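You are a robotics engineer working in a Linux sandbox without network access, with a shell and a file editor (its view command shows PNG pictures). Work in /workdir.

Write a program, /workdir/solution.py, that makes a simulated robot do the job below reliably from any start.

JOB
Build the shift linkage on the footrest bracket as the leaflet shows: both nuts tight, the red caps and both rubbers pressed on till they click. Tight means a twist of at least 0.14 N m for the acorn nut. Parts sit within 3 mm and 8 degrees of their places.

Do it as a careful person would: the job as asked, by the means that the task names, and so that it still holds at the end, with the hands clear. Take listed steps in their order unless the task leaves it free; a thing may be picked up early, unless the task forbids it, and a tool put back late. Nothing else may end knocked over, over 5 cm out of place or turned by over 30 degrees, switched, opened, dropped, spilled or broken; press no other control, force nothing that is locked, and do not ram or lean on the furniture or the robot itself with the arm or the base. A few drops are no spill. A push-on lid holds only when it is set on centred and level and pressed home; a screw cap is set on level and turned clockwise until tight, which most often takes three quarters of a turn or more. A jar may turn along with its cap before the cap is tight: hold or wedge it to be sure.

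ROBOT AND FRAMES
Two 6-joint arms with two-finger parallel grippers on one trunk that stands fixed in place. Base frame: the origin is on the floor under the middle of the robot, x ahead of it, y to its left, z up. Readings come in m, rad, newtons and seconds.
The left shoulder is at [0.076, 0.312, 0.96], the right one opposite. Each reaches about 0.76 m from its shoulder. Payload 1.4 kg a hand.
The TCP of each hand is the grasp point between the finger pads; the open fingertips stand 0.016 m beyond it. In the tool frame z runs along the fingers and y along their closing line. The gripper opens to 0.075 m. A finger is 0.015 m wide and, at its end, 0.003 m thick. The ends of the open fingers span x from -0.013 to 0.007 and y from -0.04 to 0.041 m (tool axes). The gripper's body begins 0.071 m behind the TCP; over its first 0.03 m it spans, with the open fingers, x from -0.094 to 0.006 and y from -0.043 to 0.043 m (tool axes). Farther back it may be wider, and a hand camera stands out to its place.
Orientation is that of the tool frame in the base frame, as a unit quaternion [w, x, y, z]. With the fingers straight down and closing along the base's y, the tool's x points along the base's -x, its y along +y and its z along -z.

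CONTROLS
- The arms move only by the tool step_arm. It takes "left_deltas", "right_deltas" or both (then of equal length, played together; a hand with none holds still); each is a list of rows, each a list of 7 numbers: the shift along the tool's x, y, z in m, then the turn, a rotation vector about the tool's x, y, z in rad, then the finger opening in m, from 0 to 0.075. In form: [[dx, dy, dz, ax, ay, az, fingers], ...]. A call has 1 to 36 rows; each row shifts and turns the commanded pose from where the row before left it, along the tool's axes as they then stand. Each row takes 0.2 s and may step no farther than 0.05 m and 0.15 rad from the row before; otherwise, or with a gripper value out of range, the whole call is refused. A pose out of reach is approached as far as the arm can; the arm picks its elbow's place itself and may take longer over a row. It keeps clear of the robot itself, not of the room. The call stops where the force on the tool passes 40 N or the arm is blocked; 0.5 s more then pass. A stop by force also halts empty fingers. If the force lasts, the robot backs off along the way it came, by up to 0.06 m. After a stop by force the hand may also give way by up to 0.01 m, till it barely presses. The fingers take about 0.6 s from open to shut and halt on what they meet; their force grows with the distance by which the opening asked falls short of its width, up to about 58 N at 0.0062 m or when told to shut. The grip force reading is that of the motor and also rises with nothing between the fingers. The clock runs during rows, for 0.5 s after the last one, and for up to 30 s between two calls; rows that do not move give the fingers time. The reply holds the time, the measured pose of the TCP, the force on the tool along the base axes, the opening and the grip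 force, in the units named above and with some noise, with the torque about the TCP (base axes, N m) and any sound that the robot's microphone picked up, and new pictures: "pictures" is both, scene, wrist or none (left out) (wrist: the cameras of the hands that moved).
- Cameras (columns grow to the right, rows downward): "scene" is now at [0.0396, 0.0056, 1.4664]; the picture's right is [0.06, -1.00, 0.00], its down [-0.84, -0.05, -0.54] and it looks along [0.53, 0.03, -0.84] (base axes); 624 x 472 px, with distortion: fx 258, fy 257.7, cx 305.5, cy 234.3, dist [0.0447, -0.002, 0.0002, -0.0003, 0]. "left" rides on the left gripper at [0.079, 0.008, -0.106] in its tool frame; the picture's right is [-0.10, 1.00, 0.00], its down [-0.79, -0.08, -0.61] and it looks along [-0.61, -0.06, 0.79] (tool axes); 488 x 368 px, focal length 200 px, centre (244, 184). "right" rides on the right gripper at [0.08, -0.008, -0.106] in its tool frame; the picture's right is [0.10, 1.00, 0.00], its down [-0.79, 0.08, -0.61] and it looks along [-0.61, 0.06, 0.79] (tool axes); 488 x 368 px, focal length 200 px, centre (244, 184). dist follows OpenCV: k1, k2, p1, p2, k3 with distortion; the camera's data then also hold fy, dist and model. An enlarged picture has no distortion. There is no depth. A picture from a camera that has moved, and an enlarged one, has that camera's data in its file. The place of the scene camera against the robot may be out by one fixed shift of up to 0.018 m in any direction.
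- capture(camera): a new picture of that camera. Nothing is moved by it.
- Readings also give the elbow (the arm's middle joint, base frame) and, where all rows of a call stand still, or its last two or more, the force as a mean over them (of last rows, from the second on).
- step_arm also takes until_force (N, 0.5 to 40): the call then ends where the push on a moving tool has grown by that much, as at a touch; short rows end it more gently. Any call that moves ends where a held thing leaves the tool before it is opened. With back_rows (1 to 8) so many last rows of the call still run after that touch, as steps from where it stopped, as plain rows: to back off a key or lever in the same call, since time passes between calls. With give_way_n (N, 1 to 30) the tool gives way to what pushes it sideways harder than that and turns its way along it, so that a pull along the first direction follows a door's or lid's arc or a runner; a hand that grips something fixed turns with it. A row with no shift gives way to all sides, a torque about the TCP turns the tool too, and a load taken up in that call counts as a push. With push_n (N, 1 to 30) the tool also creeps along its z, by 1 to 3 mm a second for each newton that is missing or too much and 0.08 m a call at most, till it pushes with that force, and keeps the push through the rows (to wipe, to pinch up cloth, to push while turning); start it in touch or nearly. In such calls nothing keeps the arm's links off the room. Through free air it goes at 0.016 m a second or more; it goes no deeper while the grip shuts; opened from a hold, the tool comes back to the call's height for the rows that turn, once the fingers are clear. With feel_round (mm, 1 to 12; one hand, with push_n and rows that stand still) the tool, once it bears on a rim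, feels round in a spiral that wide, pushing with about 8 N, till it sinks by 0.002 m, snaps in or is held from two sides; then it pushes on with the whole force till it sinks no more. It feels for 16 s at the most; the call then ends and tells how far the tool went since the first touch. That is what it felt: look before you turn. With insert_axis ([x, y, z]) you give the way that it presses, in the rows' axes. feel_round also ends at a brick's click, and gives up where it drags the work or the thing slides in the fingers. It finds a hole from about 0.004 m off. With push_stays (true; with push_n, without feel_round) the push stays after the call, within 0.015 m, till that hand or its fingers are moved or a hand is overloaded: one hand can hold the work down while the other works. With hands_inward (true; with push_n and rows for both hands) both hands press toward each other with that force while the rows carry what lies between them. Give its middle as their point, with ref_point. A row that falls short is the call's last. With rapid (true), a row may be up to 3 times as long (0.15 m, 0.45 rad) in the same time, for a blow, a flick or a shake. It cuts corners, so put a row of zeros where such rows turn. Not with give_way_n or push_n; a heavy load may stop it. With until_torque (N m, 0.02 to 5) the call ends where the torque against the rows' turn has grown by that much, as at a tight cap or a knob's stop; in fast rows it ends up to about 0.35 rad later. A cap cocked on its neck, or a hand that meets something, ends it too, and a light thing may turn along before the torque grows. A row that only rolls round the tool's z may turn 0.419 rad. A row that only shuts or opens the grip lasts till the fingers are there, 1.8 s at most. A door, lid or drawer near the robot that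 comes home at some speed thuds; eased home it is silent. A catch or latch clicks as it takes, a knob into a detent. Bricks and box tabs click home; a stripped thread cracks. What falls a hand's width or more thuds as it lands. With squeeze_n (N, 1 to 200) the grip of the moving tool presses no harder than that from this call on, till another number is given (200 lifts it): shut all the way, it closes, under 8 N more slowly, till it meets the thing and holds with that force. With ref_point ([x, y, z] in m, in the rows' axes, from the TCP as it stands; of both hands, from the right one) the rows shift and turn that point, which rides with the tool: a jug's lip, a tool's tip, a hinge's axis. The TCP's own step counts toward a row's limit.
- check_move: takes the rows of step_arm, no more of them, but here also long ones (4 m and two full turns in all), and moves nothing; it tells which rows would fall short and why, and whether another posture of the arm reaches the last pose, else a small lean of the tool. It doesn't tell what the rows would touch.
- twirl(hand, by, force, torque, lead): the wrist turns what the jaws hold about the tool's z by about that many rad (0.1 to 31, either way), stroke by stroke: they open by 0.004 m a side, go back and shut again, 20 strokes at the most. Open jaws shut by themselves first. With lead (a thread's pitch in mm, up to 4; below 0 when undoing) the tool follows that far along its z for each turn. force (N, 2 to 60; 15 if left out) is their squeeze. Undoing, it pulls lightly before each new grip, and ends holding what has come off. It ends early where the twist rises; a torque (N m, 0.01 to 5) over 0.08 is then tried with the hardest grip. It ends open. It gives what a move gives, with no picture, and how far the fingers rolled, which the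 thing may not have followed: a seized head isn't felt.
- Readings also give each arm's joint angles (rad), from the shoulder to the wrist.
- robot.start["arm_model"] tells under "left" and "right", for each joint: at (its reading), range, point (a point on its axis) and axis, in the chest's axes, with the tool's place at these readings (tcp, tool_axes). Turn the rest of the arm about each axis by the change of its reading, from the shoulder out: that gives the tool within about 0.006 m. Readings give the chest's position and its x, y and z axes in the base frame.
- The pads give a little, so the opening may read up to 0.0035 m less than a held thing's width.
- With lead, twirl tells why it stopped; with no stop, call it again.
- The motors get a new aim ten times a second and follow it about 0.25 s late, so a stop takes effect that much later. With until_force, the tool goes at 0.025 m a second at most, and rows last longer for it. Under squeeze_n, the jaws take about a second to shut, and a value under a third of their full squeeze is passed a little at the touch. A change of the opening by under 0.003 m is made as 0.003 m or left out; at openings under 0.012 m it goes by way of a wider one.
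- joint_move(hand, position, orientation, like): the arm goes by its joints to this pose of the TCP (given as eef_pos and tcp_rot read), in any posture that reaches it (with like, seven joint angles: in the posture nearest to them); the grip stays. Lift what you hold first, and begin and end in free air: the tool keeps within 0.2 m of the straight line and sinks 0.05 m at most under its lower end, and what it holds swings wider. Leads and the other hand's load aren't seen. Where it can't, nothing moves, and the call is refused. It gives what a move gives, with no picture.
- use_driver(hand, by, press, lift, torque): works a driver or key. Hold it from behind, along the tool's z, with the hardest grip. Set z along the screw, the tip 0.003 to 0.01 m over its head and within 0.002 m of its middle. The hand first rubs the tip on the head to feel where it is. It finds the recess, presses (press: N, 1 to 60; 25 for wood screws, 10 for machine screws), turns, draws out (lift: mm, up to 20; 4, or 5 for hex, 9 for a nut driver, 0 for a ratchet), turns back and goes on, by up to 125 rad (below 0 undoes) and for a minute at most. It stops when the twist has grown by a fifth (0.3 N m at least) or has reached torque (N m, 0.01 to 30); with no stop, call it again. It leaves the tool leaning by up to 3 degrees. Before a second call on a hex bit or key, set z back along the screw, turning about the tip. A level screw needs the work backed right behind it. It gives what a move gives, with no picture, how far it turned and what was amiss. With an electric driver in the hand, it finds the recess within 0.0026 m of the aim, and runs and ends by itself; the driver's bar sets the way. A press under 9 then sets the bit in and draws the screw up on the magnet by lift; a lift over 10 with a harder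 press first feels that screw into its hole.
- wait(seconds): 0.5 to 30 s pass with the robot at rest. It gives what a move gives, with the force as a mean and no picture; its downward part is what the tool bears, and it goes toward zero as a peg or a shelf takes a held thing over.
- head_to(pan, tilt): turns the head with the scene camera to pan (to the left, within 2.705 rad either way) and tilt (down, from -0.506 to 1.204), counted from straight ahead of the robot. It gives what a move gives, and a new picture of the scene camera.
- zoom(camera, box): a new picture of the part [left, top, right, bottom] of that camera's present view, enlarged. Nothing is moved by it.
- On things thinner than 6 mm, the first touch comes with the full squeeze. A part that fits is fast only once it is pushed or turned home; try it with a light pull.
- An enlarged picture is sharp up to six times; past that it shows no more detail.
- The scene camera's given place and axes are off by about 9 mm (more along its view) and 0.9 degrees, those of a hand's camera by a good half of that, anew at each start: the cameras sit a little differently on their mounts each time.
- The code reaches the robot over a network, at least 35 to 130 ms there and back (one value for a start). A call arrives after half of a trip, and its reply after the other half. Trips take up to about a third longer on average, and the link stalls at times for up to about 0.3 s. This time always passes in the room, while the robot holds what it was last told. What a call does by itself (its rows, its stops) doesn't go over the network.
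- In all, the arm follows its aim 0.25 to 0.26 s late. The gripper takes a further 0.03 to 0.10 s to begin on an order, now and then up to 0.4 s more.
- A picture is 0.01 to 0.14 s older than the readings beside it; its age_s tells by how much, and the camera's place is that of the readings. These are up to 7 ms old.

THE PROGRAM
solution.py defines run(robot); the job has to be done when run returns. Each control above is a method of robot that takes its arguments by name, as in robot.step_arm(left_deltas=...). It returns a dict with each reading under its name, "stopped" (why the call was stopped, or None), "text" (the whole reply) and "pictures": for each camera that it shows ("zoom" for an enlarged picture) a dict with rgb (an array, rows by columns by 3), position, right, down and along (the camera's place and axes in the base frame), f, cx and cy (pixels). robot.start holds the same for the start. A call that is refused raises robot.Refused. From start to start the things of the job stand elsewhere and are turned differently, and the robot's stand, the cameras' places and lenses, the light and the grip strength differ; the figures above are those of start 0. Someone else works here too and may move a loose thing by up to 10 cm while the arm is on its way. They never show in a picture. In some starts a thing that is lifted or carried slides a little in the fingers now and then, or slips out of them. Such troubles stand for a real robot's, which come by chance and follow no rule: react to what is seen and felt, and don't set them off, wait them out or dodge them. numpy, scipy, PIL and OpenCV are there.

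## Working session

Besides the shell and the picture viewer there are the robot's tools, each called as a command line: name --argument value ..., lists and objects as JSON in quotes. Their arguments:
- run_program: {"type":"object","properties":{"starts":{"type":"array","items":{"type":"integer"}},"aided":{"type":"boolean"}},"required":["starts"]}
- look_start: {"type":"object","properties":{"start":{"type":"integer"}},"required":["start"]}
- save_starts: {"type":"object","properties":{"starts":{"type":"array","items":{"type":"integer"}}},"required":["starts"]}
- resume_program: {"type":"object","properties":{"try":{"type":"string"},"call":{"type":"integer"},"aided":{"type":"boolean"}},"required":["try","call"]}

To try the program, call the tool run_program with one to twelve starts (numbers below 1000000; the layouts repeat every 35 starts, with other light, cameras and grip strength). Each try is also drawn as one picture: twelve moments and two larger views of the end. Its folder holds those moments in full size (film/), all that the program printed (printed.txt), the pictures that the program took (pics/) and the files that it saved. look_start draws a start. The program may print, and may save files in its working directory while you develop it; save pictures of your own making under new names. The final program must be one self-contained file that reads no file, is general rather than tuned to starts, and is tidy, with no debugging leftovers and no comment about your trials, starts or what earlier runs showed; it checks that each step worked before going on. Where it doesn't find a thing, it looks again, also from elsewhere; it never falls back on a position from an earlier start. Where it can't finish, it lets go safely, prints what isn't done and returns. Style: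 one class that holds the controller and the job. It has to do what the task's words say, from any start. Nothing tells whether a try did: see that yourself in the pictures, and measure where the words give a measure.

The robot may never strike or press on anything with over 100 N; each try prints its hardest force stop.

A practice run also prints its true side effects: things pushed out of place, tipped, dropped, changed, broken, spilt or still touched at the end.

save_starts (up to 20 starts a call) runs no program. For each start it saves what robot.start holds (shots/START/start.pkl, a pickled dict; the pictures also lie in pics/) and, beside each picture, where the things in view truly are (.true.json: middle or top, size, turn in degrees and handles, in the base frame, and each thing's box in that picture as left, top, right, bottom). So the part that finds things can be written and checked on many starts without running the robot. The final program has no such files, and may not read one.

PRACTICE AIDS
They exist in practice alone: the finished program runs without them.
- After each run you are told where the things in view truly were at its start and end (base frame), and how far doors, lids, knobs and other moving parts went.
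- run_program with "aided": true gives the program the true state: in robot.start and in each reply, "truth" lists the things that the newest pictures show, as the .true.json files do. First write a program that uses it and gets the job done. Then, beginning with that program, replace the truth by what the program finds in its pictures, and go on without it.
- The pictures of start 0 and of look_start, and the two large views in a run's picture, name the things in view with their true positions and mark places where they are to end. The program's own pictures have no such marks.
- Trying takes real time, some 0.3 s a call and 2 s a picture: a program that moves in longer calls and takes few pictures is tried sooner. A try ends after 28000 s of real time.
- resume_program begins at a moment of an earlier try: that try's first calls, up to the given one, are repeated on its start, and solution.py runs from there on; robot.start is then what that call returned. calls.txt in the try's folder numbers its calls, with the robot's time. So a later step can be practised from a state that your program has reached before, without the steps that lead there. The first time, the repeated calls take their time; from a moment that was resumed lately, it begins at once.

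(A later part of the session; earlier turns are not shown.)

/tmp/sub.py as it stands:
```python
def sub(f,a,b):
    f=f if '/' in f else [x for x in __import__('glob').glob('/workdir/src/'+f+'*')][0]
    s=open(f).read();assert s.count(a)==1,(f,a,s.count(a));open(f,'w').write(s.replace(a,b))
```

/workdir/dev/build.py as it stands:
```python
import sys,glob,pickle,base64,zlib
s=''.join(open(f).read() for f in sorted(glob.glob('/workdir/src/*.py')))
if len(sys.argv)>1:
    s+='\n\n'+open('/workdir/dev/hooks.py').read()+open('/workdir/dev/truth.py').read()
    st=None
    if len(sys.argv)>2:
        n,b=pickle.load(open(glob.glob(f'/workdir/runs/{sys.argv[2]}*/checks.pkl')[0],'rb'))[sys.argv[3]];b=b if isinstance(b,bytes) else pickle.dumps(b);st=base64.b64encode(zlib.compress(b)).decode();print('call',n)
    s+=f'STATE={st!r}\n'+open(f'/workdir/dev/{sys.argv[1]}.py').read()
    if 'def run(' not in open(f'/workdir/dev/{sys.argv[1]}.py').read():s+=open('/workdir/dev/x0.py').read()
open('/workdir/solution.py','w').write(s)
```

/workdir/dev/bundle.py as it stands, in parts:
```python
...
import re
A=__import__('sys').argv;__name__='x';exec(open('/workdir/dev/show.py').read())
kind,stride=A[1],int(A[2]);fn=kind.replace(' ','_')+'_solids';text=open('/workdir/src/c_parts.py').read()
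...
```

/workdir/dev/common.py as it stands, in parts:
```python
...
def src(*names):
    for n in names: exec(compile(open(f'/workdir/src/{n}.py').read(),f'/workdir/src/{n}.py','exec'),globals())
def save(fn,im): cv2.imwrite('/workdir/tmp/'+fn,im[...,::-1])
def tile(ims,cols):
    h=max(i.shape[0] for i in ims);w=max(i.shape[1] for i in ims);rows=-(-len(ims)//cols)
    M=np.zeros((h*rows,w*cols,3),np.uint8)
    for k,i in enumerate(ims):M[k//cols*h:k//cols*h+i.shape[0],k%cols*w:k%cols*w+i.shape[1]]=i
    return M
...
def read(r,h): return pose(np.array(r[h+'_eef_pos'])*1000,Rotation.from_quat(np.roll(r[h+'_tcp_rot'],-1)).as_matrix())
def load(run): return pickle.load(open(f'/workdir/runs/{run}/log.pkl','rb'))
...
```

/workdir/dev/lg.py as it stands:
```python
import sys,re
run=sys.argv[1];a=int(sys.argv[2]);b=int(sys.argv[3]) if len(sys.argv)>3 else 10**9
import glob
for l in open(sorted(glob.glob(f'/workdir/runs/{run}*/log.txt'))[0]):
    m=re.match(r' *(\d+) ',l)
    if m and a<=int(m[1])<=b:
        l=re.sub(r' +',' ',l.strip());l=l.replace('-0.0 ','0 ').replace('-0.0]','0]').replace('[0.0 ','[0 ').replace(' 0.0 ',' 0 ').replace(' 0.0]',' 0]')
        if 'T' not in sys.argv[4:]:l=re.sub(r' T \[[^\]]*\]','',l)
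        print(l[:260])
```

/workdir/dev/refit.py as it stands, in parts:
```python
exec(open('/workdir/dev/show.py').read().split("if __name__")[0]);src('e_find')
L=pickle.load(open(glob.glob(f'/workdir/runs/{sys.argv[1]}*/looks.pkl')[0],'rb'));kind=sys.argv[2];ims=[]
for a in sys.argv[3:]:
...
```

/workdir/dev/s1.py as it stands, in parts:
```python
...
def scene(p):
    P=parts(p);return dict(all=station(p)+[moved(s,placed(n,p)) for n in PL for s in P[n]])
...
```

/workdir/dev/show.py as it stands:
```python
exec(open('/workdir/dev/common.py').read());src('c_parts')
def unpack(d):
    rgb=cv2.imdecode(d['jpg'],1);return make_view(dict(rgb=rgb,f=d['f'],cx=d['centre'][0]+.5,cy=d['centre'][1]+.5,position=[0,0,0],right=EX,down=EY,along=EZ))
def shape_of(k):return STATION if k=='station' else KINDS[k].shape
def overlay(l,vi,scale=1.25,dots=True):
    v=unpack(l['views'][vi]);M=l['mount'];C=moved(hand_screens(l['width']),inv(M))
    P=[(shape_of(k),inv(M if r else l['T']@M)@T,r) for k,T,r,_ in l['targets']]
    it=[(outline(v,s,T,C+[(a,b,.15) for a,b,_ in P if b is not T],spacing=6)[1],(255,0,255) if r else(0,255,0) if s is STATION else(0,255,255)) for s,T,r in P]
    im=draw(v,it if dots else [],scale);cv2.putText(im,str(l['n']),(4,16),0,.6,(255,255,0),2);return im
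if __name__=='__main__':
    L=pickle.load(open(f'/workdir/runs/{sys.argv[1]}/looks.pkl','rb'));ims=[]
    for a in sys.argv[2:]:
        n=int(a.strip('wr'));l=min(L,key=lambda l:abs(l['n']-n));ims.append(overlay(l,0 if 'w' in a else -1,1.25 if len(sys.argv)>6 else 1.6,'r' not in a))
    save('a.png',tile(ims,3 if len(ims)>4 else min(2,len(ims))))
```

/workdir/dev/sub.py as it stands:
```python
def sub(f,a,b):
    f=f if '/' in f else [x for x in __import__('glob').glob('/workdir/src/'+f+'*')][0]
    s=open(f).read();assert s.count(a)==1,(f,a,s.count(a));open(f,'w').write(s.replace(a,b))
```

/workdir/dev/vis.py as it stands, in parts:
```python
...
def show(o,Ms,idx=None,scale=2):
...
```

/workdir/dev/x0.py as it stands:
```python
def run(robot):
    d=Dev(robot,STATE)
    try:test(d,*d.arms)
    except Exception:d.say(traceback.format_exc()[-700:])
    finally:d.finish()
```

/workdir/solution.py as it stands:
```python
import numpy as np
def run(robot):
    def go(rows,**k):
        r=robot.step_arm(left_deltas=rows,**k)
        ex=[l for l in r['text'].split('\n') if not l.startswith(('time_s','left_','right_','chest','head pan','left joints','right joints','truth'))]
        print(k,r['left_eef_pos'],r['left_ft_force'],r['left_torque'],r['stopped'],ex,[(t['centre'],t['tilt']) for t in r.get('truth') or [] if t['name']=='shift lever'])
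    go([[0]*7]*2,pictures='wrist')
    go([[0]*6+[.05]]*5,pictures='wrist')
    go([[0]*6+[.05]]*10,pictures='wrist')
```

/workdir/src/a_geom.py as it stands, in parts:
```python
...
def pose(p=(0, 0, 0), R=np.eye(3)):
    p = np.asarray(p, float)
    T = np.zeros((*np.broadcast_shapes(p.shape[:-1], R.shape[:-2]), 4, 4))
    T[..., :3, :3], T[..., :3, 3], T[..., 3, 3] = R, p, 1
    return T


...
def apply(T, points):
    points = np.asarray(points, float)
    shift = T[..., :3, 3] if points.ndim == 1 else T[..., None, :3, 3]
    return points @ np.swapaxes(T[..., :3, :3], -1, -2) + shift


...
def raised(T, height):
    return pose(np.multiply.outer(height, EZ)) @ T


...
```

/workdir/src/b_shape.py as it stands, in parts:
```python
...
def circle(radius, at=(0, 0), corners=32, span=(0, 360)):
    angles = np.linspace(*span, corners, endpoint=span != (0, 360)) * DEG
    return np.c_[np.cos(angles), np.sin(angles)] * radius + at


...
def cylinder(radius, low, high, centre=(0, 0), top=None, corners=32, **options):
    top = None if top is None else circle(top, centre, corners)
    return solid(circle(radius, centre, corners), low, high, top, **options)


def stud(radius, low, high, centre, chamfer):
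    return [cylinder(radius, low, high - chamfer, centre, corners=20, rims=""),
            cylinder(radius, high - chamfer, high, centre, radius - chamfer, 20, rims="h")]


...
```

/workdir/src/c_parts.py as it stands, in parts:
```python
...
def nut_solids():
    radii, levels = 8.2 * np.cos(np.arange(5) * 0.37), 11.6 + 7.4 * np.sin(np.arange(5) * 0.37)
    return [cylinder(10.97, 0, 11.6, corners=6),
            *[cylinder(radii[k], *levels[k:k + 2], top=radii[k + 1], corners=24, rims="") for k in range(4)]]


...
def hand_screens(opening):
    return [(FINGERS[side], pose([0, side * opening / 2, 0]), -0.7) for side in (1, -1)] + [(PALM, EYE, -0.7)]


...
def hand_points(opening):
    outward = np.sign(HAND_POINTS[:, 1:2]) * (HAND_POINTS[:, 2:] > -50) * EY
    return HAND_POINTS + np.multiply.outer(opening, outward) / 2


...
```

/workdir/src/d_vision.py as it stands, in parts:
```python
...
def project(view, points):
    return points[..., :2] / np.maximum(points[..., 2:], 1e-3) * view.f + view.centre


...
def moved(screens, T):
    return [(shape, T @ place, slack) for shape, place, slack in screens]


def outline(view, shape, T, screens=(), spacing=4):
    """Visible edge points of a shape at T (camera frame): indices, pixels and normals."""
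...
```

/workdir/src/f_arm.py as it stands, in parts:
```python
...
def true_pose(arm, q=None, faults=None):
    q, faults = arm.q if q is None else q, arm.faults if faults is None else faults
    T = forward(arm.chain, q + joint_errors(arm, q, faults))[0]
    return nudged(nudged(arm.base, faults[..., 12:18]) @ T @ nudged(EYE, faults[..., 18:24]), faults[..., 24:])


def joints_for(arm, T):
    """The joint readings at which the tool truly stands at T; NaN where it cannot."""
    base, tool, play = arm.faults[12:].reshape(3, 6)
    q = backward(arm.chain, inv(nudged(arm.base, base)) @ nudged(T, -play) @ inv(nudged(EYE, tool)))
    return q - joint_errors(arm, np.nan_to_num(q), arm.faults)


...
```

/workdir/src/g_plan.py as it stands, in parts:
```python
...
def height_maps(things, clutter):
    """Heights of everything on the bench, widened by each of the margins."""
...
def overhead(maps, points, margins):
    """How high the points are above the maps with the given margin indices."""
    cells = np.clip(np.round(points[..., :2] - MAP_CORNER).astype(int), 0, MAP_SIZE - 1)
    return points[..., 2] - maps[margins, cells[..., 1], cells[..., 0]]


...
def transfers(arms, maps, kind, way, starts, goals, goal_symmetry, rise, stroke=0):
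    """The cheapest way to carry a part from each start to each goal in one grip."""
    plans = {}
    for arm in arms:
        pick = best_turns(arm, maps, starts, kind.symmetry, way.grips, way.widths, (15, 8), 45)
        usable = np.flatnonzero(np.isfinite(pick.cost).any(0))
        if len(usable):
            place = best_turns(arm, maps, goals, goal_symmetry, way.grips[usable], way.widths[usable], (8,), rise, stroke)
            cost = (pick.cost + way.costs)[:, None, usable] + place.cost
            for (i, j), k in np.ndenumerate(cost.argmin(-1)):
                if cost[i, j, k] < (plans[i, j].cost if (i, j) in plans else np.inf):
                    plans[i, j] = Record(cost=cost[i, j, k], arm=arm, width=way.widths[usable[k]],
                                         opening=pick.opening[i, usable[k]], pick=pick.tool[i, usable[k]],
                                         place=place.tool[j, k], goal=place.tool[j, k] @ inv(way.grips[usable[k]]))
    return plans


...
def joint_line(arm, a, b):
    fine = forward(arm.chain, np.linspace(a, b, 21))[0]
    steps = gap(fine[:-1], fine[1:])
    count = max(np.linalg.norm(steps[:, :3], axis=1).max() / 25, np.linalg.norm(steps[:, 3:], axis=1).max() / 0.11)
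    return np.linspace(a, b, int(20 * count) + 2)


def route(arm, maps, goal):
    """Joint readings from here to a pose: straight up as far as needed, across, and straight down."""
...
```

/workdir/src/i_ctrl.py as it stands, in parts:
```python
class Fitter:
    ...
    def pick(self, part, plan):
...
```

```bash
cd /workdir && python3 dev/lg.py 033 412 460 | cut -c1-220; cat > dev/n5.py <<'EOF'
exec(open('/workdir/dev/common.py').read());src('c_parts','e_find','f_arm','g_plan','h_steps')
n,d=pickle.load(open(glob.glob(f'/workdir/runs/{sys.argv[1]}*/checks.pkl')[0],'rb'))[sys.argv[2]]
maps=height_maps([(STATION,EYE)]+[(p.shape,p.pose) for p in d['loose']+list(d['built'].values())],d['clutter'])
im=np.clip(maps[0]*1.5+20,0,255).astype(np.uint8)[::-1,::-1].T[::-1,:][::-1]
save('a.png',np.dstack([im]*3))
EOF
python3 dev/n5.py 033 end
```

```text
412 step l 20 cmd [-227.0 216.3 209.2] at [-179.5 421.6 258.9] F [0.3 -1.1 -1.2] w 33.9/0
420 PICK nut left cost 0.5 direct from [94.0 202.0 0] z [0 0 -10.0] x [-8.7 5.0 0] place z [0 0 -10.0] x [-5.0 8.7 0] open 34
421 step l 22 cmd [154.4 -347.7 -195.3] at [88.5 201.1 69.1] F [-0.6 0.3 0.9] w 33.9/0
423 look sc 0.68/776 d [-0.5 0 -0.7 0 0.2 0] built 0.57 0.63 0.14 0.00 lv 2.7 nut 0.66 at [94.9 201.7 -0.1] 151.6
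424 step l 2 cmd [7.5 1.0 -17.3] at [96.1 200.6 50.9] F [-3.1 1.4 -0.2] w 33.9/0
426 look sc 0.71/672 d [-0.7 -0.1 0.3 -0.1 0.2 -0.1] built 0.05 0.70 0.00 0.00 lv 1.9 nut 0.71 at [94.7 201.9 -0.1] 150.4
427 step l 3 cmd [-0.1 0.9 -20.3] at [96.9 200.2 31.1] F [-3.6 -0.9 0.7] w 33.9/0
429 look sc 0.77/504 d [0 0.5 -0.2 0 -0.1 0.1] built 0.00 0.77 0.00 0.00 lv 2.7 nut 0.49 at [95.0 202.3 -0.1] 158.1
430 step l 2 cmd [-1.5 0.8 0] at [96.9 201.6 29.6] F [0.9 -0.3 -0.3] w 33.9/0
432 look sc 0.79/562 d [-0.4 -0.9 -0.5 0.1 0 -0.1] built 0.00 0.66 0.00 0.00 lv 2.7 nut 0.42 at [94.5 202.2 -0.1] 155.6
433 step l 1 cmd [-1.0 0.8 1.2] at [93.9 202.7 26.7] F [1.5 -0.2 -0.2] w 33.9/0
434 step l 1 cmd [0.7 -0.5 4.2] at [95.0 202.5 31.3] F [2.8 -0.5 -1.2] w 33.9/0
436 look sc 0.76/538 d [-0.1 -0.4 -0.4 0.1 0 -0.1] built 0.00 0.61 0.00 0.00 lv 2.8 nut 0.56 at [94.7 201.9 -0.1] 153.8
437 step l 1 cmd [0.3 -0.3 0] at [94.8 202.5 30.1] F [0.6 0.4 -0.2] w 33.9/0
439 look sc 0.79/519 d [-0.3 0.8 0.1 -0.1 0.1 0.2] built 0.00 0.65 0.00 0.00 lv 2.8 nut 0.52 at [94.8 202.2 -0.1] 155.8
440 step l 1 cmd [0.7 -0.7 -9.2] at [98.2 202.0 28.7] F [-0.7 0 -0.7] w 33.9/0
441 step l 1 cmd [-2.0 -0.1 -7.8] at [94.7 201.7 18.1] F [3.4 0 -0.1] w 33.9/0
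442 step l 1 cmd [0.3 0.2 1.9] at [94.4 201.7 18.3] F [1.6 -0.2 -0.5] w 33.9/0
443 step l 1 cmd [0.6 0.2 1.7] at [95.4 202.6 20.0] F [1.6 0 0.6] w 33.9/0
445 look sc 0.81/473 d [-0.2 -0.5 -0.4 -0.1 0.2 -0.1] built 0.00 0.64 0.00 0.00 lv 2.7 nut 0.55 at [94.9 201.7 0] 154.7
446 step l 1 cmd [0.2 -0.4 0.8] at [95.3 202.6 19.7] F [2.5 0.3 -0.3] w 33.9/0
447 step l 1 cmd [0.1 -0.7 0.8] at [95.5 201.0 21.4] F [-0.3 0.3 0.1] w 33.9/0
449 look sc 0.79/492 d [0.6 1.3 0.3 -0.1 -0.1 0.1] built 0.00 0.60 0.00 0.00 lv 2.8 nut 0.53 at [95.0 201.9 -0.1] 155.4
450 step l 3 cmd [0 0 0] at [95.3 202.1 20.8] F [-1.1 0 0.4] w 18.6/26 {'squeeze_n': 30}
451 step l 3 cmd [-0.1 -0.2 25.0] at [93.2 200.9 41.8] F [0.2 1.5 -0.8] w 18.6/26
453 look sc 0.77/618 d [-0.1 0.5 -0.3 0.1 -0.1 0] built 0.00 0.78 0.00 0.00 lv 2.7 held 0.54 slid [-1.6 0 -1.0 0.1 -1.7 0.3] at [93.6 201.1 20.7] tilt [-1.0 0.8] yaw 155.0 TRUE [93.0 201.0 31.0] t0 y155.0
453 the left arm finds no free way
453 CHECKPOINT end
```

View /workdir/tmp/a.png

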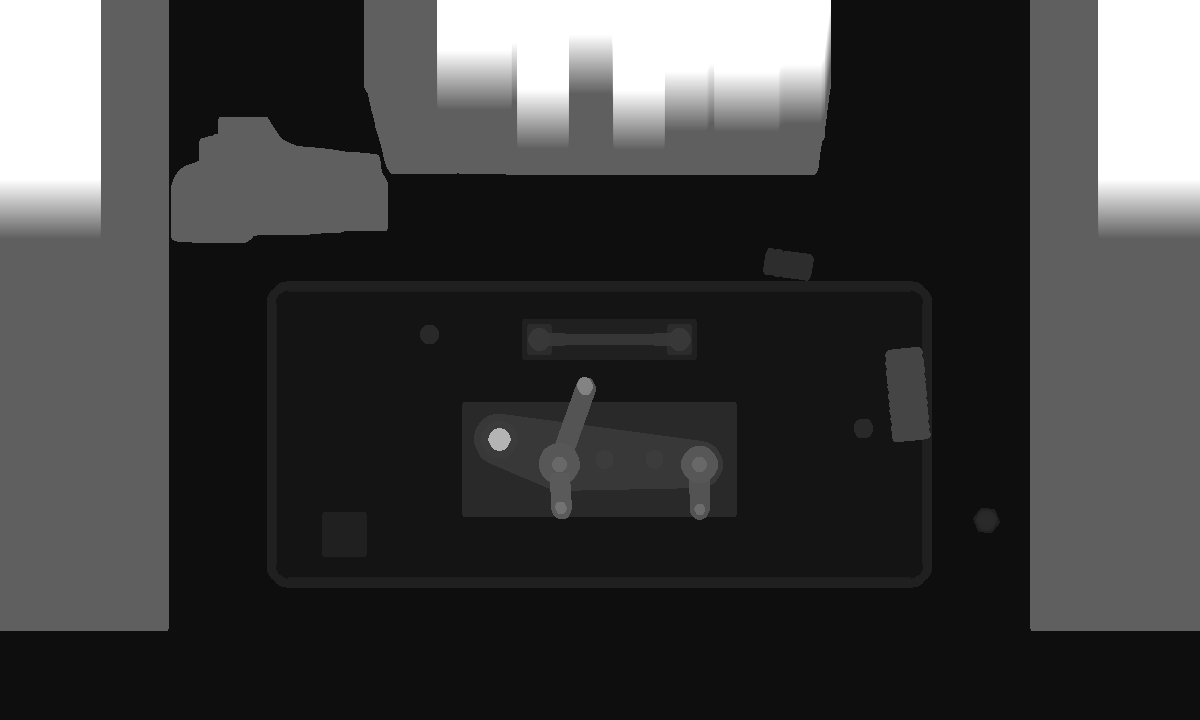

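```bash
cd /workdir && cat >> dev/n5.py <<'EOF'
a=d['arms'][0];T=true_pose(a)
R=np.array([[-.5,.866,0],[.866,.5,0],[0,0,-1]]).T
G=pose([-5,40,45+30.8+18.5],R)
for P in T,G:
    print(joints_for(a,raised(P,np.array([0,25,50,80,120,160]))))
EOF
python3 dev/n5.py 033 end
```

```text
[[ 0.08  1.05  1.02  1.08  1.56 -0.42]
 [ 0.08  1.02  0.98  1.15  1.56 -0.42]
 [ 0.08  1.    0.92  1.23  1.56 -0.42]
 [ 0.08  0.99  0.83  1.34  1.56 -0.42]
 [ 0.08  1.02  0.61  1.53  1.56 -0.42]
 [ 0.08   nan   nan   nan  1.56 -0.42]]
[[ 0.53  0.72  1.41  1.01  1.56 -0.58]
 [ 0.53  0.69  1.36  1.09  1.56 -0.58]
 [ 0.53  0.67  1.29  1.18  1.56 -0.58]
 [ 0.53  0.66  1.2   1.29  1.56 -0.58]
 [ 0.53  0.67  1.03  1.45  1.56 -0.58]
 [ 0.53  0.72  0.77  1.65  1.56 -0.59]]
```

```bash
cd /workdir && cat >> dev/n5.py <<'EOF'
print(a.held.pose, a.opening)
pts=np.vstack([hand_points(a.opening), apply(a.held.pose, a.held.shape.points[::12])])
p=joint_line(a,joints_for(a,raised(T,120)),joints_for(a,raised(G,120)));W=apply(true_pose(a,p),pts);o=overhead(maps,W,3);print(o.min(1),true_pose(a,p)[:,:3,3])
print(len(route(a,maps,G)))
EOF
python3 dev/n5.py 033 end | tail -25
```

```text
 [ 0.08  1.    0.92  1.23  1.56 -0.42]
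 [ 0.08  0.99  0.83  1.34  1.56 -0.42]
 [ 0.08  1.02  0.61  1.53  1.56 -0.42]
 [ 0.08   nan   nan   nan  1.56 -0.42]]
[[ 0.53  0.72  1.41  1.01  1.56 -0.58]
 [ 0.53  0.69  1.36  1.09  1.56 -0.58]
 [ 0.53  0.67  1.29  1.18  1.56 -0.58]
 [ 0.53  0.66  1.2   1.29  1.56 -0.58]
 [ 0.53  0.67  1.03  1.45  1.56 -0.58]
 [ 0.53  0.72  0.77  1.65  1.56 -0.59]]
[[ 1.    0.    0.03 -0.78]
 [ 0.   -1.    0.   -0.05]
 [ 0.03 -0.   -1.   20.8 ]
 [ 0.    0.    0.    1.  ]] 18.599999999999998
[140.48 147.38 154.04 127.7  108.78  65.73  71.13 107.56 132.69 137.18] [[ 93.08 201.42 161.51]
 [ 86.8  180.22 168.42]
 [ 79.2  159.65 175.1 ]
 [ 70.35 139.78 181.53]
 [ 60.31 120.72 187.7 ]
 [ 49.15 102.54 193.61]
 [ 36.95  85.32 199.23]
 [ 23.8   69.12 204.56]
 [  9.78  54.   209.59]
 [ -5.01  40.02 214.31]]
20
```

```bash
cd /workdir && python3 - <<'EOF'
exec(open('dev/sub.py').read())
sub('g_','''                    plans[i, j] = Record(cost=cost[i, j, k], arm=arm, width=way.widths[usable[k]],
                                         opening=pick.opening[i, usable[k]], pick=pick.tool[i, usable[k]],
                                         place=place.tool[j, k], goal=place.tool[j, k] @ inv(way.grips[usable[k]]))''','''                    first, last = pick.tool[i, usable[k]], place.tool[j, k]
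                    plans[i, j] = Record(cost=cost[i, j, k], arm=arm, width=way.widths[usable[k]],
                                         opening=pick.opening[i, usable[k]], pick=first, place=last,
                                         goal=last @ inv(first) @ starts[i])''')
EOF
python3 dev/build.py r2 025 end
```

```text
call 396
```

resume_program --try "025_start1" --call 396 --aided true

```text
start 1: the program ran to its end; ended at 1202 s after 589 calls; force stops 0; side effects: none; picture: runs/034_start1/film.png
truly, at the start (base frame, m): pivot bushing middle [0.385, 0.429, 0.748], turned 31.0 degrees; shift lever middle [0.462, 0.321, 0.768], turned -105.0 degrees; thrust washer middle [0.34, 0.335, 0.759], turned -90.0 degrees; shift arm middle [0.438, -0.101, 0.76], turned 99.0 degrees; shift rod middle [0.535, 0.07, 0.764], turned -90.0 degrees; acorn nut middle [0.421, 0.25, 0.753], turned 61.0 degrees; acorn nut middle [0.354, -0.307, 0.749], turned 111.0 degrees; rod retaining cap middle [0.54, 0.25, 0.751], turned -90.0 degrees; rod retaining cap middle [0.446, -0.184, 0.751], turned 149.0 degrees; small toe rubber middle [0.61, -0.109, 0.75], turned -8.0 degrees; large foot peg rubber middle [0.48, -0.228, 0.76], turned 95.0 degrees; footrest bracket middle [0.415, 0.08, 0.797], turned -90.0 degrees; blue job tray middle [0.44, 0.08, 0.746], turned -90.0 degrees; washer rest middle [0.34, 0.335, 0.751], turned -90.0 degrees; adjuster nut middle [0.386, -0.38, 0.752], turned -90.0 degrees; rod rest middle [0.535, 0.07, 0.752], turned -90.0 degrees
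truly, at the end (base frame, m): shift lever middle [0.429, 0.112, 0.798], turned -82.0 degrees; thrust washer middle [0.411, 0.12, 0.788], turned -172.0 degrees; shift arm middle [0.392, -0.019, 0.786], turned -90.0 degrees; shift rod middle [0.535, 0.07, 0.764], turned -90.0 degrees; acorn nut middle [0.499, 0.108, 0.754], turned -105.0 degrees; acorn nut middle [0.354, -0.307, 0.749], turned 111.0 degrees; rod retaining cap middle [0.541, 0.25, 0.751], turned -90.0 degrees; rod retaining cap middle [0.446, -0.184, 0.751], turned 149.0 degrees; small toe rubber middle [0.61, -0.109, 0.75], turned -8.0 degrees; large foot peg rubber middle [0.48, -0.228, 0.76], turned 95.0 degrees; lock spring middle [0.387, -0.46, 0.756], turned -90.0 degrees; adjuster nut middle [0.386, -0.38, 0.752], turned -90.0 degrees; washer rest middle [0.341, 0.335, 0.751], turned -90.0 degrees; release parts board middle [0.423, -0.45, 0.75], turned -90.0 degrees; outer release ramp middle [0.443, -0.505, 0.752], turned -90.0 degrees; inner release ramp middle [0.447, -0.406, 0.752], turned 65.0 degrees
411 the nut is not where it was seen
976 the nut does not get tight
985 the left arm finds no free way
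```

```bash
cd /workdir && python3 dev/lg.py 034 450 540 T| cut -c1-250 | sed 's/built .* lv/lv/'
```

```text
451 look sc 0.75/473 d [0.3 -0.9 -0.1 0 0 -0.1] lv 2.5 nut 0.52 at [94.8 201.4 -0.2] 149.9
452 step l 1 cmd [0.3 0.8 0.1] at [95.4 201.1 18.9] F [0.7 -0.1 -0.1] T [ 0.01 -0.02 0.02] w 33.9/0
453 step l 1 cmd [-0.1 0 1.2] at [94.9 201.2 19.1] F [0 0.3 0.6] T [-0.02 0.01 0.03] w 33.9/0
454 step l 1 cmd [0.2 0 1.1] at [94.5 201.5 19.5] F [-0.7 0.6 0.3] T [-0.03 0.02 0.02] w 33.9/0
455 step l 1 cmd [0.5 -0.2 0.9] at [94.8 201.2 19.8] F [0.8 0.8 -0.1] T [-0.01 0.02 0. ] w 33.9/0
456 step l 1 cmd [0.2 0 0.7] at [94.7 201.2 19.8] F [0.9 -0.5 0.2] T [-0.01 -0.01 0.03] w 33.9/0
457 step l 1 cmd [0.3 0 0.7] at [94.7 201.6 20.0] F [0.7 -0.4 -0.5] T [-0.03 -0.01 0.03] w 33.9/0
459 look sc 0.79/446 d [-0.7 0.4 -0.2 -0.1 0.1 0.2] lv 2.8 nut 0.42 at [94.5 202.4 -0.2] 157.7
460 step l 2 cmd [0.2 0.3 0.8] at [95.0 199.5 24.9] F [-0.9 -0.8 0.1] T [ 0. 0.04 -0.01] w 33.9/0
461 step l 1 cmd [-0.2 1.8 -4.1] at [95.9 201.6 23.8] F [-1.5 0.7 -0.6] T [-0.02 0.02 -0.05] w 33.9/0
462 step l 1 cmd [-0.7 0.4 -3.0] at [97.1 202.5 20.9] F [-0.5 -1.1 0.6] T [0.06 0. 0.02] w 33.9/0
463 step l 1 cmd [-1.5 -0.2 -0.1] at [94.7 202.9 18.3] F [1.2 -0.6 2.2] T [0.05 0. 0.01] w 33.9/0
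464 step l 1 cmd [0.1 -0.4 1.7] at [95.3 203.3 20.9] F [3.1 0.5 0.5] T [ 0.03 -0.02 0.04] w 33.9/0
466 look sc 0.82/485 d [-0.6 -1.7 -0.4 0.1 0.2 -0.2] lv 2.1 nut 0.54 at [95.3 201.3 -0.3] 151.1
467 step l 3 cmd [0 0 0] at [93.5 201.0 19.7] F [-1.9 0.2 0.3] T [ 0. -0.04 -0.01] w 18.6/28 {'squeeze_n': 30}
468 step l 3 cmd [0.1 -0.3 24.9] at [91.7 201.3 38.8] F [-0.8 0.7 -0.8] T [ 0.01 -0.01 -0.01] w 18.6/28
470 look sc 0.79/617 d [0.7 0.6 -0.3 -0.1 -0.2 0.1] lv 2.8 held 0.50 slid [-1.9 0.1 -0.7 0.1 -0.4 0.5] at [94.6 201.1 18.5] tilt [0.5 0.1] yaw 157.1 TRUE [94.0 201.0 29.0] t1 y156.0
471 step l 19 cmd [-143.9 -130.5 53.4] at [-5.8 42.0 104.5] F [0.8 -0.1 0] T [-0.02 0.06 0.01] w 18.6/29
473 look sc 0.71/1207 d [-0.7 0.1 1.0 -0.1 0.1 0] lv 2.9 held 0.53 slid [-2.2 0.1 -0.5 0.1 -0.2 0.5] at [-4.8 39.7 85.3] tilt [-0.7 0.2] yaw 120.4 TRUE [-6.0 41.0 96.0] t0 y119.0
474 step l 3 cmd [-0.1 0.3 -26.0] at [-6.3 43.2 77.1] F [-3.4 2.3 -0.4] T [ 0. 0. -0.01] w 18.6/28
475 step l 1 cmd [-0.1 -0.6 1.6] at [-6.1 42.4 77.4] F [-0.1 0.4 0.1] T [ 0.02 0.01 -0.01] w 18.6/28
476 step l 1 cmd [-0.3 0 1.3] at [-6.2 41.2 78.7] F [2.0 -1.4 -0.4] T [ 0. -0.04 -0.02] w 18.6/28
477 step l 1 cmd [-0.2 0.7 0.5] at [-5.6 42.0 78.3] F [0.2 -0.1 -0.2] T [-0.01 -0.01 0.01] w 18.6/28
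479 look sc 0.71/1124 d [0 -0.5 0 0 0.1 0.1] lv 3.0 held 0.60 slid [-3.3 0.1 -1.0 0.1 -1.0 0.8] at [-3.4 38.2 58.5] tilt [-0.7 0.7] yaw 120.2 TRUE [-5.0 40.0 69.0] t1 y119.0
480 step l 1 cmd [-0.9 1.0 0.6] at [-7.2 43.0 78.8] F [-0.5 0.5 -0.6] T [-0.01 0. -0.01] w 18.6/29
482 look sc 0.74/1100 d [-0.2 -0.4 0 0 -0.1 0] lv 2.7 held 0.58 slid [-3.2 -0.2 -1.1 0 -1.2 0.3] at [-5.6 39.4 59.2] tilt [-0.3 0.4] yaw 120.7 TRUE [-6.0 42.0 69.0] t1 y119.0
483 step l 1 cmd [0.5 0.4 -2.5] at [-7.2 42.7 77.7] F [-0.9 0.9 0.4] T [-0.01 0.01 0.03] w 18.6/28
485 look sc 0.73/1098 d [-0.2 -0.1 0.2 0 0.1 0] lv 2.8 held 0.64 slid [-3.2 -0.2 -1.1 0 -1.2 0.3] at [-5.7 39.5 58.2] tilt [-0.3 0.4] yaw 120.7 TRUE [-6.0 42.0 68.0] t1 y119.0
486 step l 1 cmd [0.5 0.3 -2.5] at [-7.1 42.6 75.3] F [-4.2 1.5 0.3] T [-0.02 -0.04 -0.05] w 18.6/29
488 look sc 0.71/1099 d [1.0 0.3 -0.2 0 -0.2 0] lv 2.8 held 0.64 slid [-3.2 -0.2 -1.1 0 -1.2 0.3] at [-4.4 39.8 55.4] tilt [-0.1 0.1] yaw 120.7 TRUE [-5.0 42.0 65.0] t1 y119.0
489 step l 1 cmd [-0.3 0.1 -2.0] at [-4.4 43.2 74.4] F [2.4 -0.8 -0.4] T [-0.02 0. 0.03] w 18.6/29
491 look sc 0.71/1097 d [-1.4 -0.2 -0.1 0 0.1 0] lv 2.8 held 0.63 slid [-3.2 -0.2 -1.1 0 -1.2 0.3] at [-4.2 39.8 54.6] tilt [-0.2 0.2] yaw 120.6 TRUE [-5.0 42.0 65.0] t1 y119.0
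492 step l 1 cmd [-0.5 0.1 -2.5] at [-5.7 43.2 73.8] F [0 -0.3 2.6] T [-0.04 0.02 -0.03] w 18.6/28
494 look sc 0.72/1091 d [-0.1 -0.2 0.4 0 0.0 0] lv 2.9 held 0.63 slid [-3.2 -0.2 -1.1 0 -1.2 0.3] at [-4.2 39.8 54.6] tilt [-0.2 0.2] yaw 120.6 TRUE [-5.0 42.0 65.0] t1 y119.0
495 step l 1 cmd [-0.5 0.1 -2.5] at [-6.0 43.0 74.1] F [-0.2 0.9 3.1] T [-0.05 -0.04 0. ] w 18.6/28
497 look sc 0.74/1084 d [0.1 0 0.2 0 0 0] lv 2.9 held 0.64 slid [-3.2 -0.2 -1.1 0 -1.2 0.3] at [-4.1 39.8 54.6] tilt [-0.2 0.2] yaw 120.6 TRUE [-5.0 42.0 65.0] t1 y119.0
498 step l 1 cmd [-1.1 0 -2.4] at [-6.0 42.5 73.9] F [0.2 -1.2 4.8] T [-0.08 -0.02 0. ] w 18.6/28
500 look sc 0.73/1071 d [0.2 0.5 0.3 0 0.1 -0.1] lv 2.8 held 0.62 slid [-3.2 -0.2 -1.1 0 -1.2 0.3] at [-4.1 39.9 54.5] tilt [-0.2 0.2] yaw 120.6 TRUE [-5.0 42.0 65.0] t1 y119.0
501 step l 10 cmd [0.9 -5.1 -0.6] at [1.1 40.8 73.7] F [-0.5 -1.9 5.5] T [-0.04 0.07 0.01] w 18.6/19 {'until_torque': 0.14, 'squeeze_n': 20}
502 step l 3 cmd [7.6 -2.9 5.6] at [3.4 41.0 74.0] F [-1.6 -0.5 -0.2] T [0.04 0.02 0. ] w 18.6/18
503 step l 10 cmd [-10.9 5.3 0.3] at [-1.6 48.6 70.1] F [0.1 -0.2 -0.2] T [ 0.01 0.01 -0.03] w 29.6/0
505 look sc 0.70/1174 d [-0.8 -0.5 0.2 -0.2 0.1 -0.1] lv 2.6
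506 step l 1 cmd [-3.9 -5.3 3.7] at [-5.4 45.9 71.8] F [-0.7 -0.1 0] T [ 0.01 -0.03 -0.02] w 29.6/0
507 step l 1 cmd [-0.7 -1.9 1.4] at [-7.4 43.5 72.0] F [-1.0 0.4 0.5] T [-0.02 -0.01 -0.03] w 29.6/0
508 step l 1 cmd [0.5 -0.3 1.3] at [-6.9 43.2 73.5] F [-0.5 0.2 -1.3] T [0. 0.03 0.01] w 29.6/0
509 step l 10 cmd [2.0 -5.2 -0.9] at [-2.8 41.6 74.0] F [1.0 -1.0 0] T [-0.01 0.04 0.01] w 0.0/0 {'until_torque': 0.14, 'squeeze_n': 20}
510 step l 10 cmd [-5.2 2.2 0.4] at [-5.4 41.7 76.3] F [-0.5 0.1 0.1] T [ 0. -0.02 -0.04] w 29.9/0
511 step l 1 cmd [-0.9 0.8 -1.7] at [-5.6 42.3 75.4] F [0.2 0 0.4] T [ 0.02 -0.01 0. ] w 29.9/0
512 step l 1 cmd [-0.7 0.5 -1.1] at [-5.6 42.2 75.2] F [1.5 -0.1 0.6] T [ 0.01 0.03 -0.04] w 29.9/0
513 step l 10 cmd [0.5 -4.7 -0.4] at [-1.9 44.2 73.0] F [0.5 -0.1 1.3] T [0. 0. 0.01] w 0.3/0 {'until_torque': 0.14, 'squeeze_n': 20}
514 step l 10 cmd [-7.1 0 0.4] at [-10.6 45.0 73.0] F [-1.1 0.1 -0.1] T [-0.02 -0.01 0. ] w 30.4/0
515 step l 1 cmd [4.0 -1.0 0.3] at [-6.1 43.2 73.2] F [-1.6 0.6 0.2] T [ 0.04 -0.03 0. ] w 30.4/0
516 step l 10 cmd [1.4 -5.3 -0.3] at [-1.3 44.4 72.7] F [-2.1 2.3 0.3] T [-0.05 -0.03 0. ] w 0.0/44 {'until_torque': 0.14, 'squeeze_n': 20}
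517 step l 10 cmd [-7.8 0.1 0.4] at [-7.1 42.5 74.5] F [0.8 -1.2 -0.5] T [ 0.02 0.01 -0.04] w 29.9/0
518 step l 10 cmd [1.9 -4.0 -0.4] at [-2.4 45.1 73.2] F [1.5 -1.2 0.5] T [ 0. 0.01 -0.01] w 0.3/0 {'until_torque': 0.14, 'squeeze_n': 20}
519 step l 10 cmd [-7.0 -1.1 0.4] at [-10.0 43.6 73.1] F [2.9 -1.2 -0.8] T [ 0.01 -0.02 -0.02] w 30.2/0
521 look sc 0.71/1079 d [-0.9 -0.9 0.2 -0.1 0.2 -0.1] lv 3.6
522 step l 1 cmd [4.3 0.5 -0.1] at [-6.5 43.2 73.3] F [0.6 0.8 0.1] T [-0.02 -0.01 -0.01] w 30.2/0
523 step l 10 cmd [1.7 -5.4 -0.3] at [-0.1 44.5 73.1] F [1.6 -1.3 1.6] T [-0.03 0. 0.06] w 0.6/0 {'until_torque': 0.14, 'squeeze_n': 20}
524 step l 10 cmd [-9.0 0.6 0.3] at [-8.4 46.2 73.6] F [-1.3 0.4 -0.8] T [ 0.03 -0.04 -0.05] w 29.6/0
525 step l 1 cmd [1.3 -3.0 -0.6] at [-7.8 44.8 71.9] F [-1.6 0.2 -1.1] T [ 0.03 0. -0.01] w 29.6/0
526 step l 10 cmd [3.8 -6.4 -0.3] at [0.2 44.4 73.0] F [0 -0.3 1.0] T [-0.02 -0.01 0.03] w 0.0/0 {'until_torque': 0.14, 'squeeze_n': 20}
527 step l 10 cmd [-9.1 0.8 0.3] at [-8.3 45.7 72.3] F [-2.4 0.5 -0.4] T [ 0.05 0.02 -0.02] w 29.9/0
528 step l 1 cmd [1.2 -1.6 0.1] at [-6.1 45.5 72.6] F [-1.6 1.6 0.4] T [ 0. -0.04 0.01] w 29.9/0
529 step l 1 cmd [-0.3 -1.6 -0.1] at [-5.7 42.9 72.7] F [1.5 -0.4 0] T [ 0.01 0.03 -0.02] w 29.9/0
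530 step l 10 cmd [1.0 -5.2 -0.4] at [-2.4 44.2 71.5] F [1.4 -1.2 1.3] T [ 0. -0.07 0.03] w 9.3/19 {'until_torque': 0.14, 'squeeze_n': 20}
531 step l 10 cmd [-6.6 -0.1 0.3] at [-8.5 42.1 73.0] F [-0.8 0 -0.9] T [ 0. -0.01 -0.01] w 30.4/0
532 step l 1 cmd [1.1 0.8 -0.5] at [-8.6 42.3 72.9] F [-0.1 -0.2 -0.9] T [ 0.04 -0.01 -0.02] w 30.4/0
533 step l 1 cmd [1.3 0.6 -0.4] at [-7.1 43.6 71.6] F [-0.8 1.0 0.8] T [-0.03 -0.01 -0.01] w 30.4/0
534 step l 10 cmd [2.6 -5.6 -0.3] at [0.9 48.4 70.6] F [-0.2 1.9 1.1] T [ 0. -0.04 -0.03] w 0.0/45 {'until_torque': 0.14, 'squeeze_n': 20} stopped in row 10 (left hand): the held thing left the tool; the commanded pose is now the measured one stopped
535 step l 2 cmd [0.2 -0.3 0] at [2.2 48.3 70.8] F [0.9 -0.6 0.3] T [0. 0.01 0.01] w 0.0/45 {'squeeze_n': 45}
536 step l 2 cmd [0 0 0] at [1.2 48.7 70.2] F [0.8 0.3 0.6] T [0. 0. 0.01] w 0.0/44
537 step l 2 cmd [0.2 -0.3 0] at [2.1 48.8 69.8] F [0.6 0.4 0.7] T [0.02 0. 0.01] w 0.0/45 {'squeeze_n': 45}
538 step l 2 cmd [0 0 0] at [1.9 48.5 69.7] F [0.8 -0.3 0.2] T [ 0.02 0.01 -0.01] w 0.0/44
539 step l 2 cmd [0.2 -0.3 0] at [3.5 48.1 69.7] F [2.3 -0.3 -0.2] T [0. 0. 0.03] w 0.0/44 {'squeeze_n': 45}
540 step l 2 cmd [0 0 0] at [3.0 47.9 69.5] F [-0.2 0.1 0] T [0.01 0. 0. ] w 0.0/44
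```

```bash
cd /workdir && cat > dev/crop.py <<'EOF'
# crop.py RUN kind looks... : magnified crops round the part, raw above and overlay below
exec(open('/workdir/dev/show.py').read().split("if __name__")[0])
L=pickle.load(open(glob.glob(f'/workdir/runs/{sys.argv[1]}*/looks.pkl')[0],'rb'));kind=sys.argv[2];raw=[];ov=[]
for a in sys.argv[3:]:
    l=min(L,key=lambda l:abs(l['n']-int(a)));v=unpack(l['views'][-1]);M=l['mount']
    k,P,r,_=[t for t in l['targets'] if t[0]==kind][-1];T=inv(M if r else l['T']@M)@P;S=KINDS[kind].shape
    px=project(v,apply(T,S.points));c=(px.max(0)+px.min(0))/2;h=(px.max(0)-px.min(0)).max()*.68;s=190/h
    A=np.array([[s,0,190-s*c[0]],[0,s,190-s*c[1]]]);im=cv2.warpAffine(v.rgb,A,(380,380),flags=cv2.INTER_CUBIC);im=(255*(im/255)**.7).astype(np.uint8);raw.append(im.copy())
    for p in outline(v,S,T,moved(hand_screens(l['width']),inv(M)),2)[1]:cv2.circle(im,tuple(np.round((p*s+A[:,2])*16).astype(int)),14,(0,255,0),-1,cv2.LINE_AA,4)
    cv2.putText(im,str(l['n']),(4,16),0,.6,(255,255,0),2);ov.append(im)
save('a.png',tile(raw+ov,len(raw)))
EOF
python3 dev/crop.py 034 nut 423 466 470 482
```

```text
(no output)
```

View /workdir/tmp/a.png

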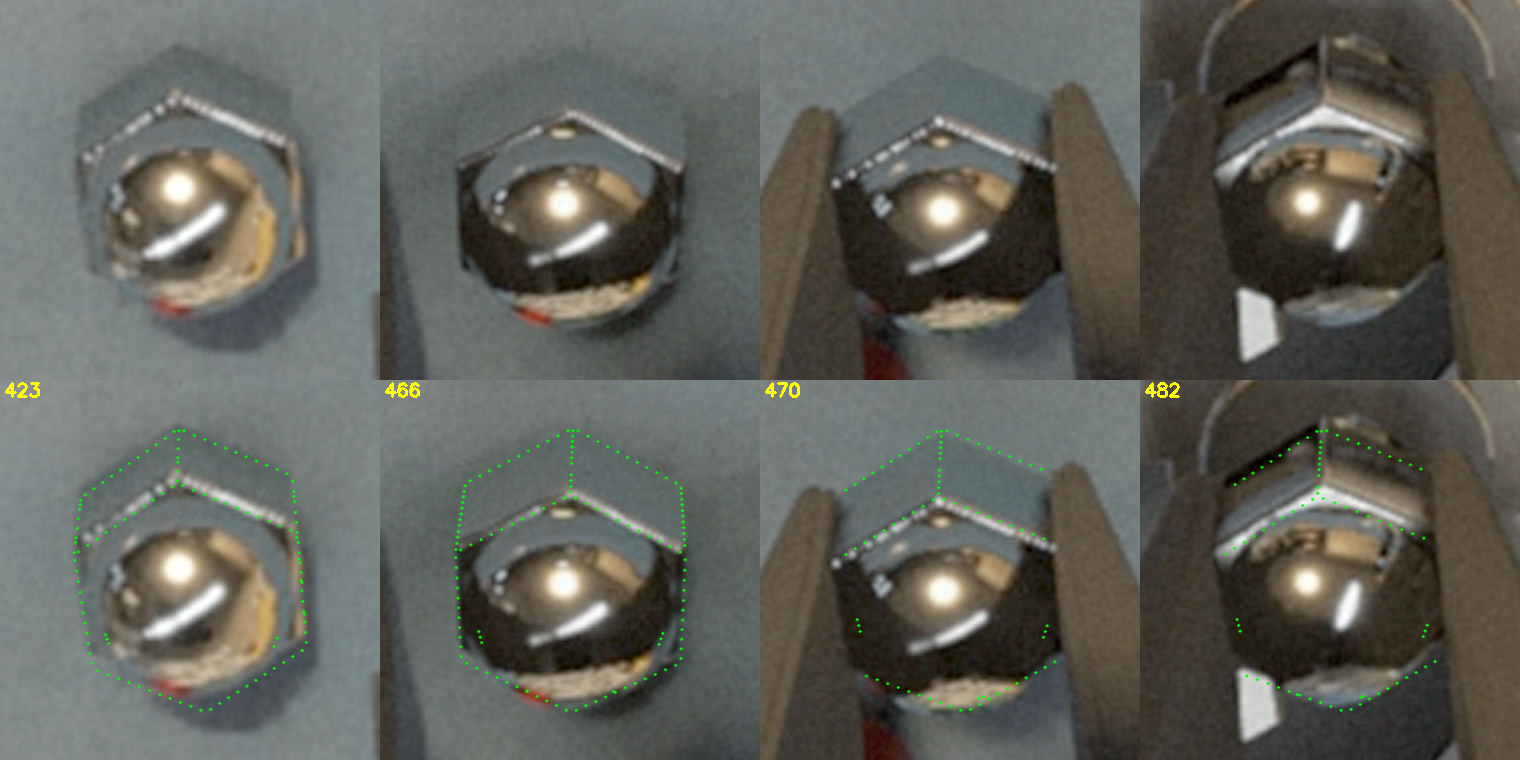

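```bash
cd /workdir && python3 - <<'EOF'
exec(open('dev/sub.py').read())
sub('b_','''def stud(radius''','''def dome(radius, low, high, centre=(0, 0), tiers=5):
    """Half an ellipsoid; the seams between its tiers show only where they lie on its outline."""
    angles = np.linspace(0, 1.45, tiers + 1)
    radii, levels = radius * np.cos(angles), low + (high - low) * np.sin(angles)
    solids = [cylinder(radii[k], *levels[k:k + 2], centre, radii[k + 1], 24, rims="h") for k in range(tiers)]
    for lower, upper in zip(solids, solids[1:] + solids[-1:]):
        lower.edges[:24, 9:12], lower.edges[:24, 12] = upper.faces[:24], 1
    return solids


def stud(radius''')
sub('c_','''    radii, levels = 8.2 * np.cos(np.arange(5) * 0.37), 11.6 + 7.4 * np.sin(np.arange(5) * 0.37)
    return [cylinder(10.97, 0, 11.6, corners=6),
            *[cylinder(radii[k], *levels[k:k + 2], top=radii[k + 1], corners=24, rims="") for k in range(4)]]''','''    return [cylinder(10.97, 0, 11.6, corners=6), *dome(9.0, 11.7, 19.5)]''')
EOF
export OMP_NUM_THREADS=1; R='(4,3,3,2,2,2)' python3 dev/bundle.py nut 1 026* 028* 029* 033* ; python3 dev/crop.py 034 nut 423 466 470 482; grep -a "rn nut\|acorn" -h start0/pics/*scene*.json shots/1/pics/*scene.true.json | head -0; python3 - <<'EOF'
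import json,glob
for t in json.load(open(glob.glob('/workdir/shots/1/pics/*scene.true.json')[0]))['things']: print(t['name'],t.get('size'),t.get('centre'))
EOF
```

```text
51 looks
score 0.541
score 0.576
score 0.587
score 0.6
score 0.6
score 0.6
10.97>10.98 11.6>10.55 9.0>9.31 11.7>10.83 19.5>17.40
pivot bushing [0.028, 0.027, 0.016] [0.385, 0.429, 0.748]
shift lever [0.056, 0.136, 0.048] [0.462, 0.321, 0.768]
thrust washer [0.028, 0.027, 0.003] [0.34, 0.335, 0.759]
shift arm [0.032, 0.069, 0.033] [0.438, -0.101, 0.76]
shift rod [0.158, 0.017, 0.008] [0.535, 0.07, 0.764]
acorn nut [0.019, 0.022, 0.019] [0.421, 0.25, 0.753]
acorn nut [0.019, 0.022, 0.019] [0.354, -0.307, 0.749]
rod retaining cap [0.015, 0.015, 0.014] [0.54, 0.25, 0.751]
rod retaining cap [0.015, 0.015, 0.014] [0.446, -0.184, 0.751]
small toe rubber [0.022, 0.021, 0.043] [0.61, -0.109, 0.75]
large foot peg rubber [0.034, 0.032, 0.087] [0.48, -0.228, 0.76]
footrest bracket [0.27, 0.11, 0.106] [0.415, 0.08, 0.797]
blue job tray [0.66, 0.3, 0.012] [0.44, 0.08, 0.746]
washer rest [0.04, 0.04, 0.014] [0.34, 0.335, 0.751]
adjuster nut [0.017, 0.02, 0.009] [0.386, -0.38, 0.752]
rod rest [0.17, 0.035, 0.016] [0.535, 0.07, 0.752]
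```

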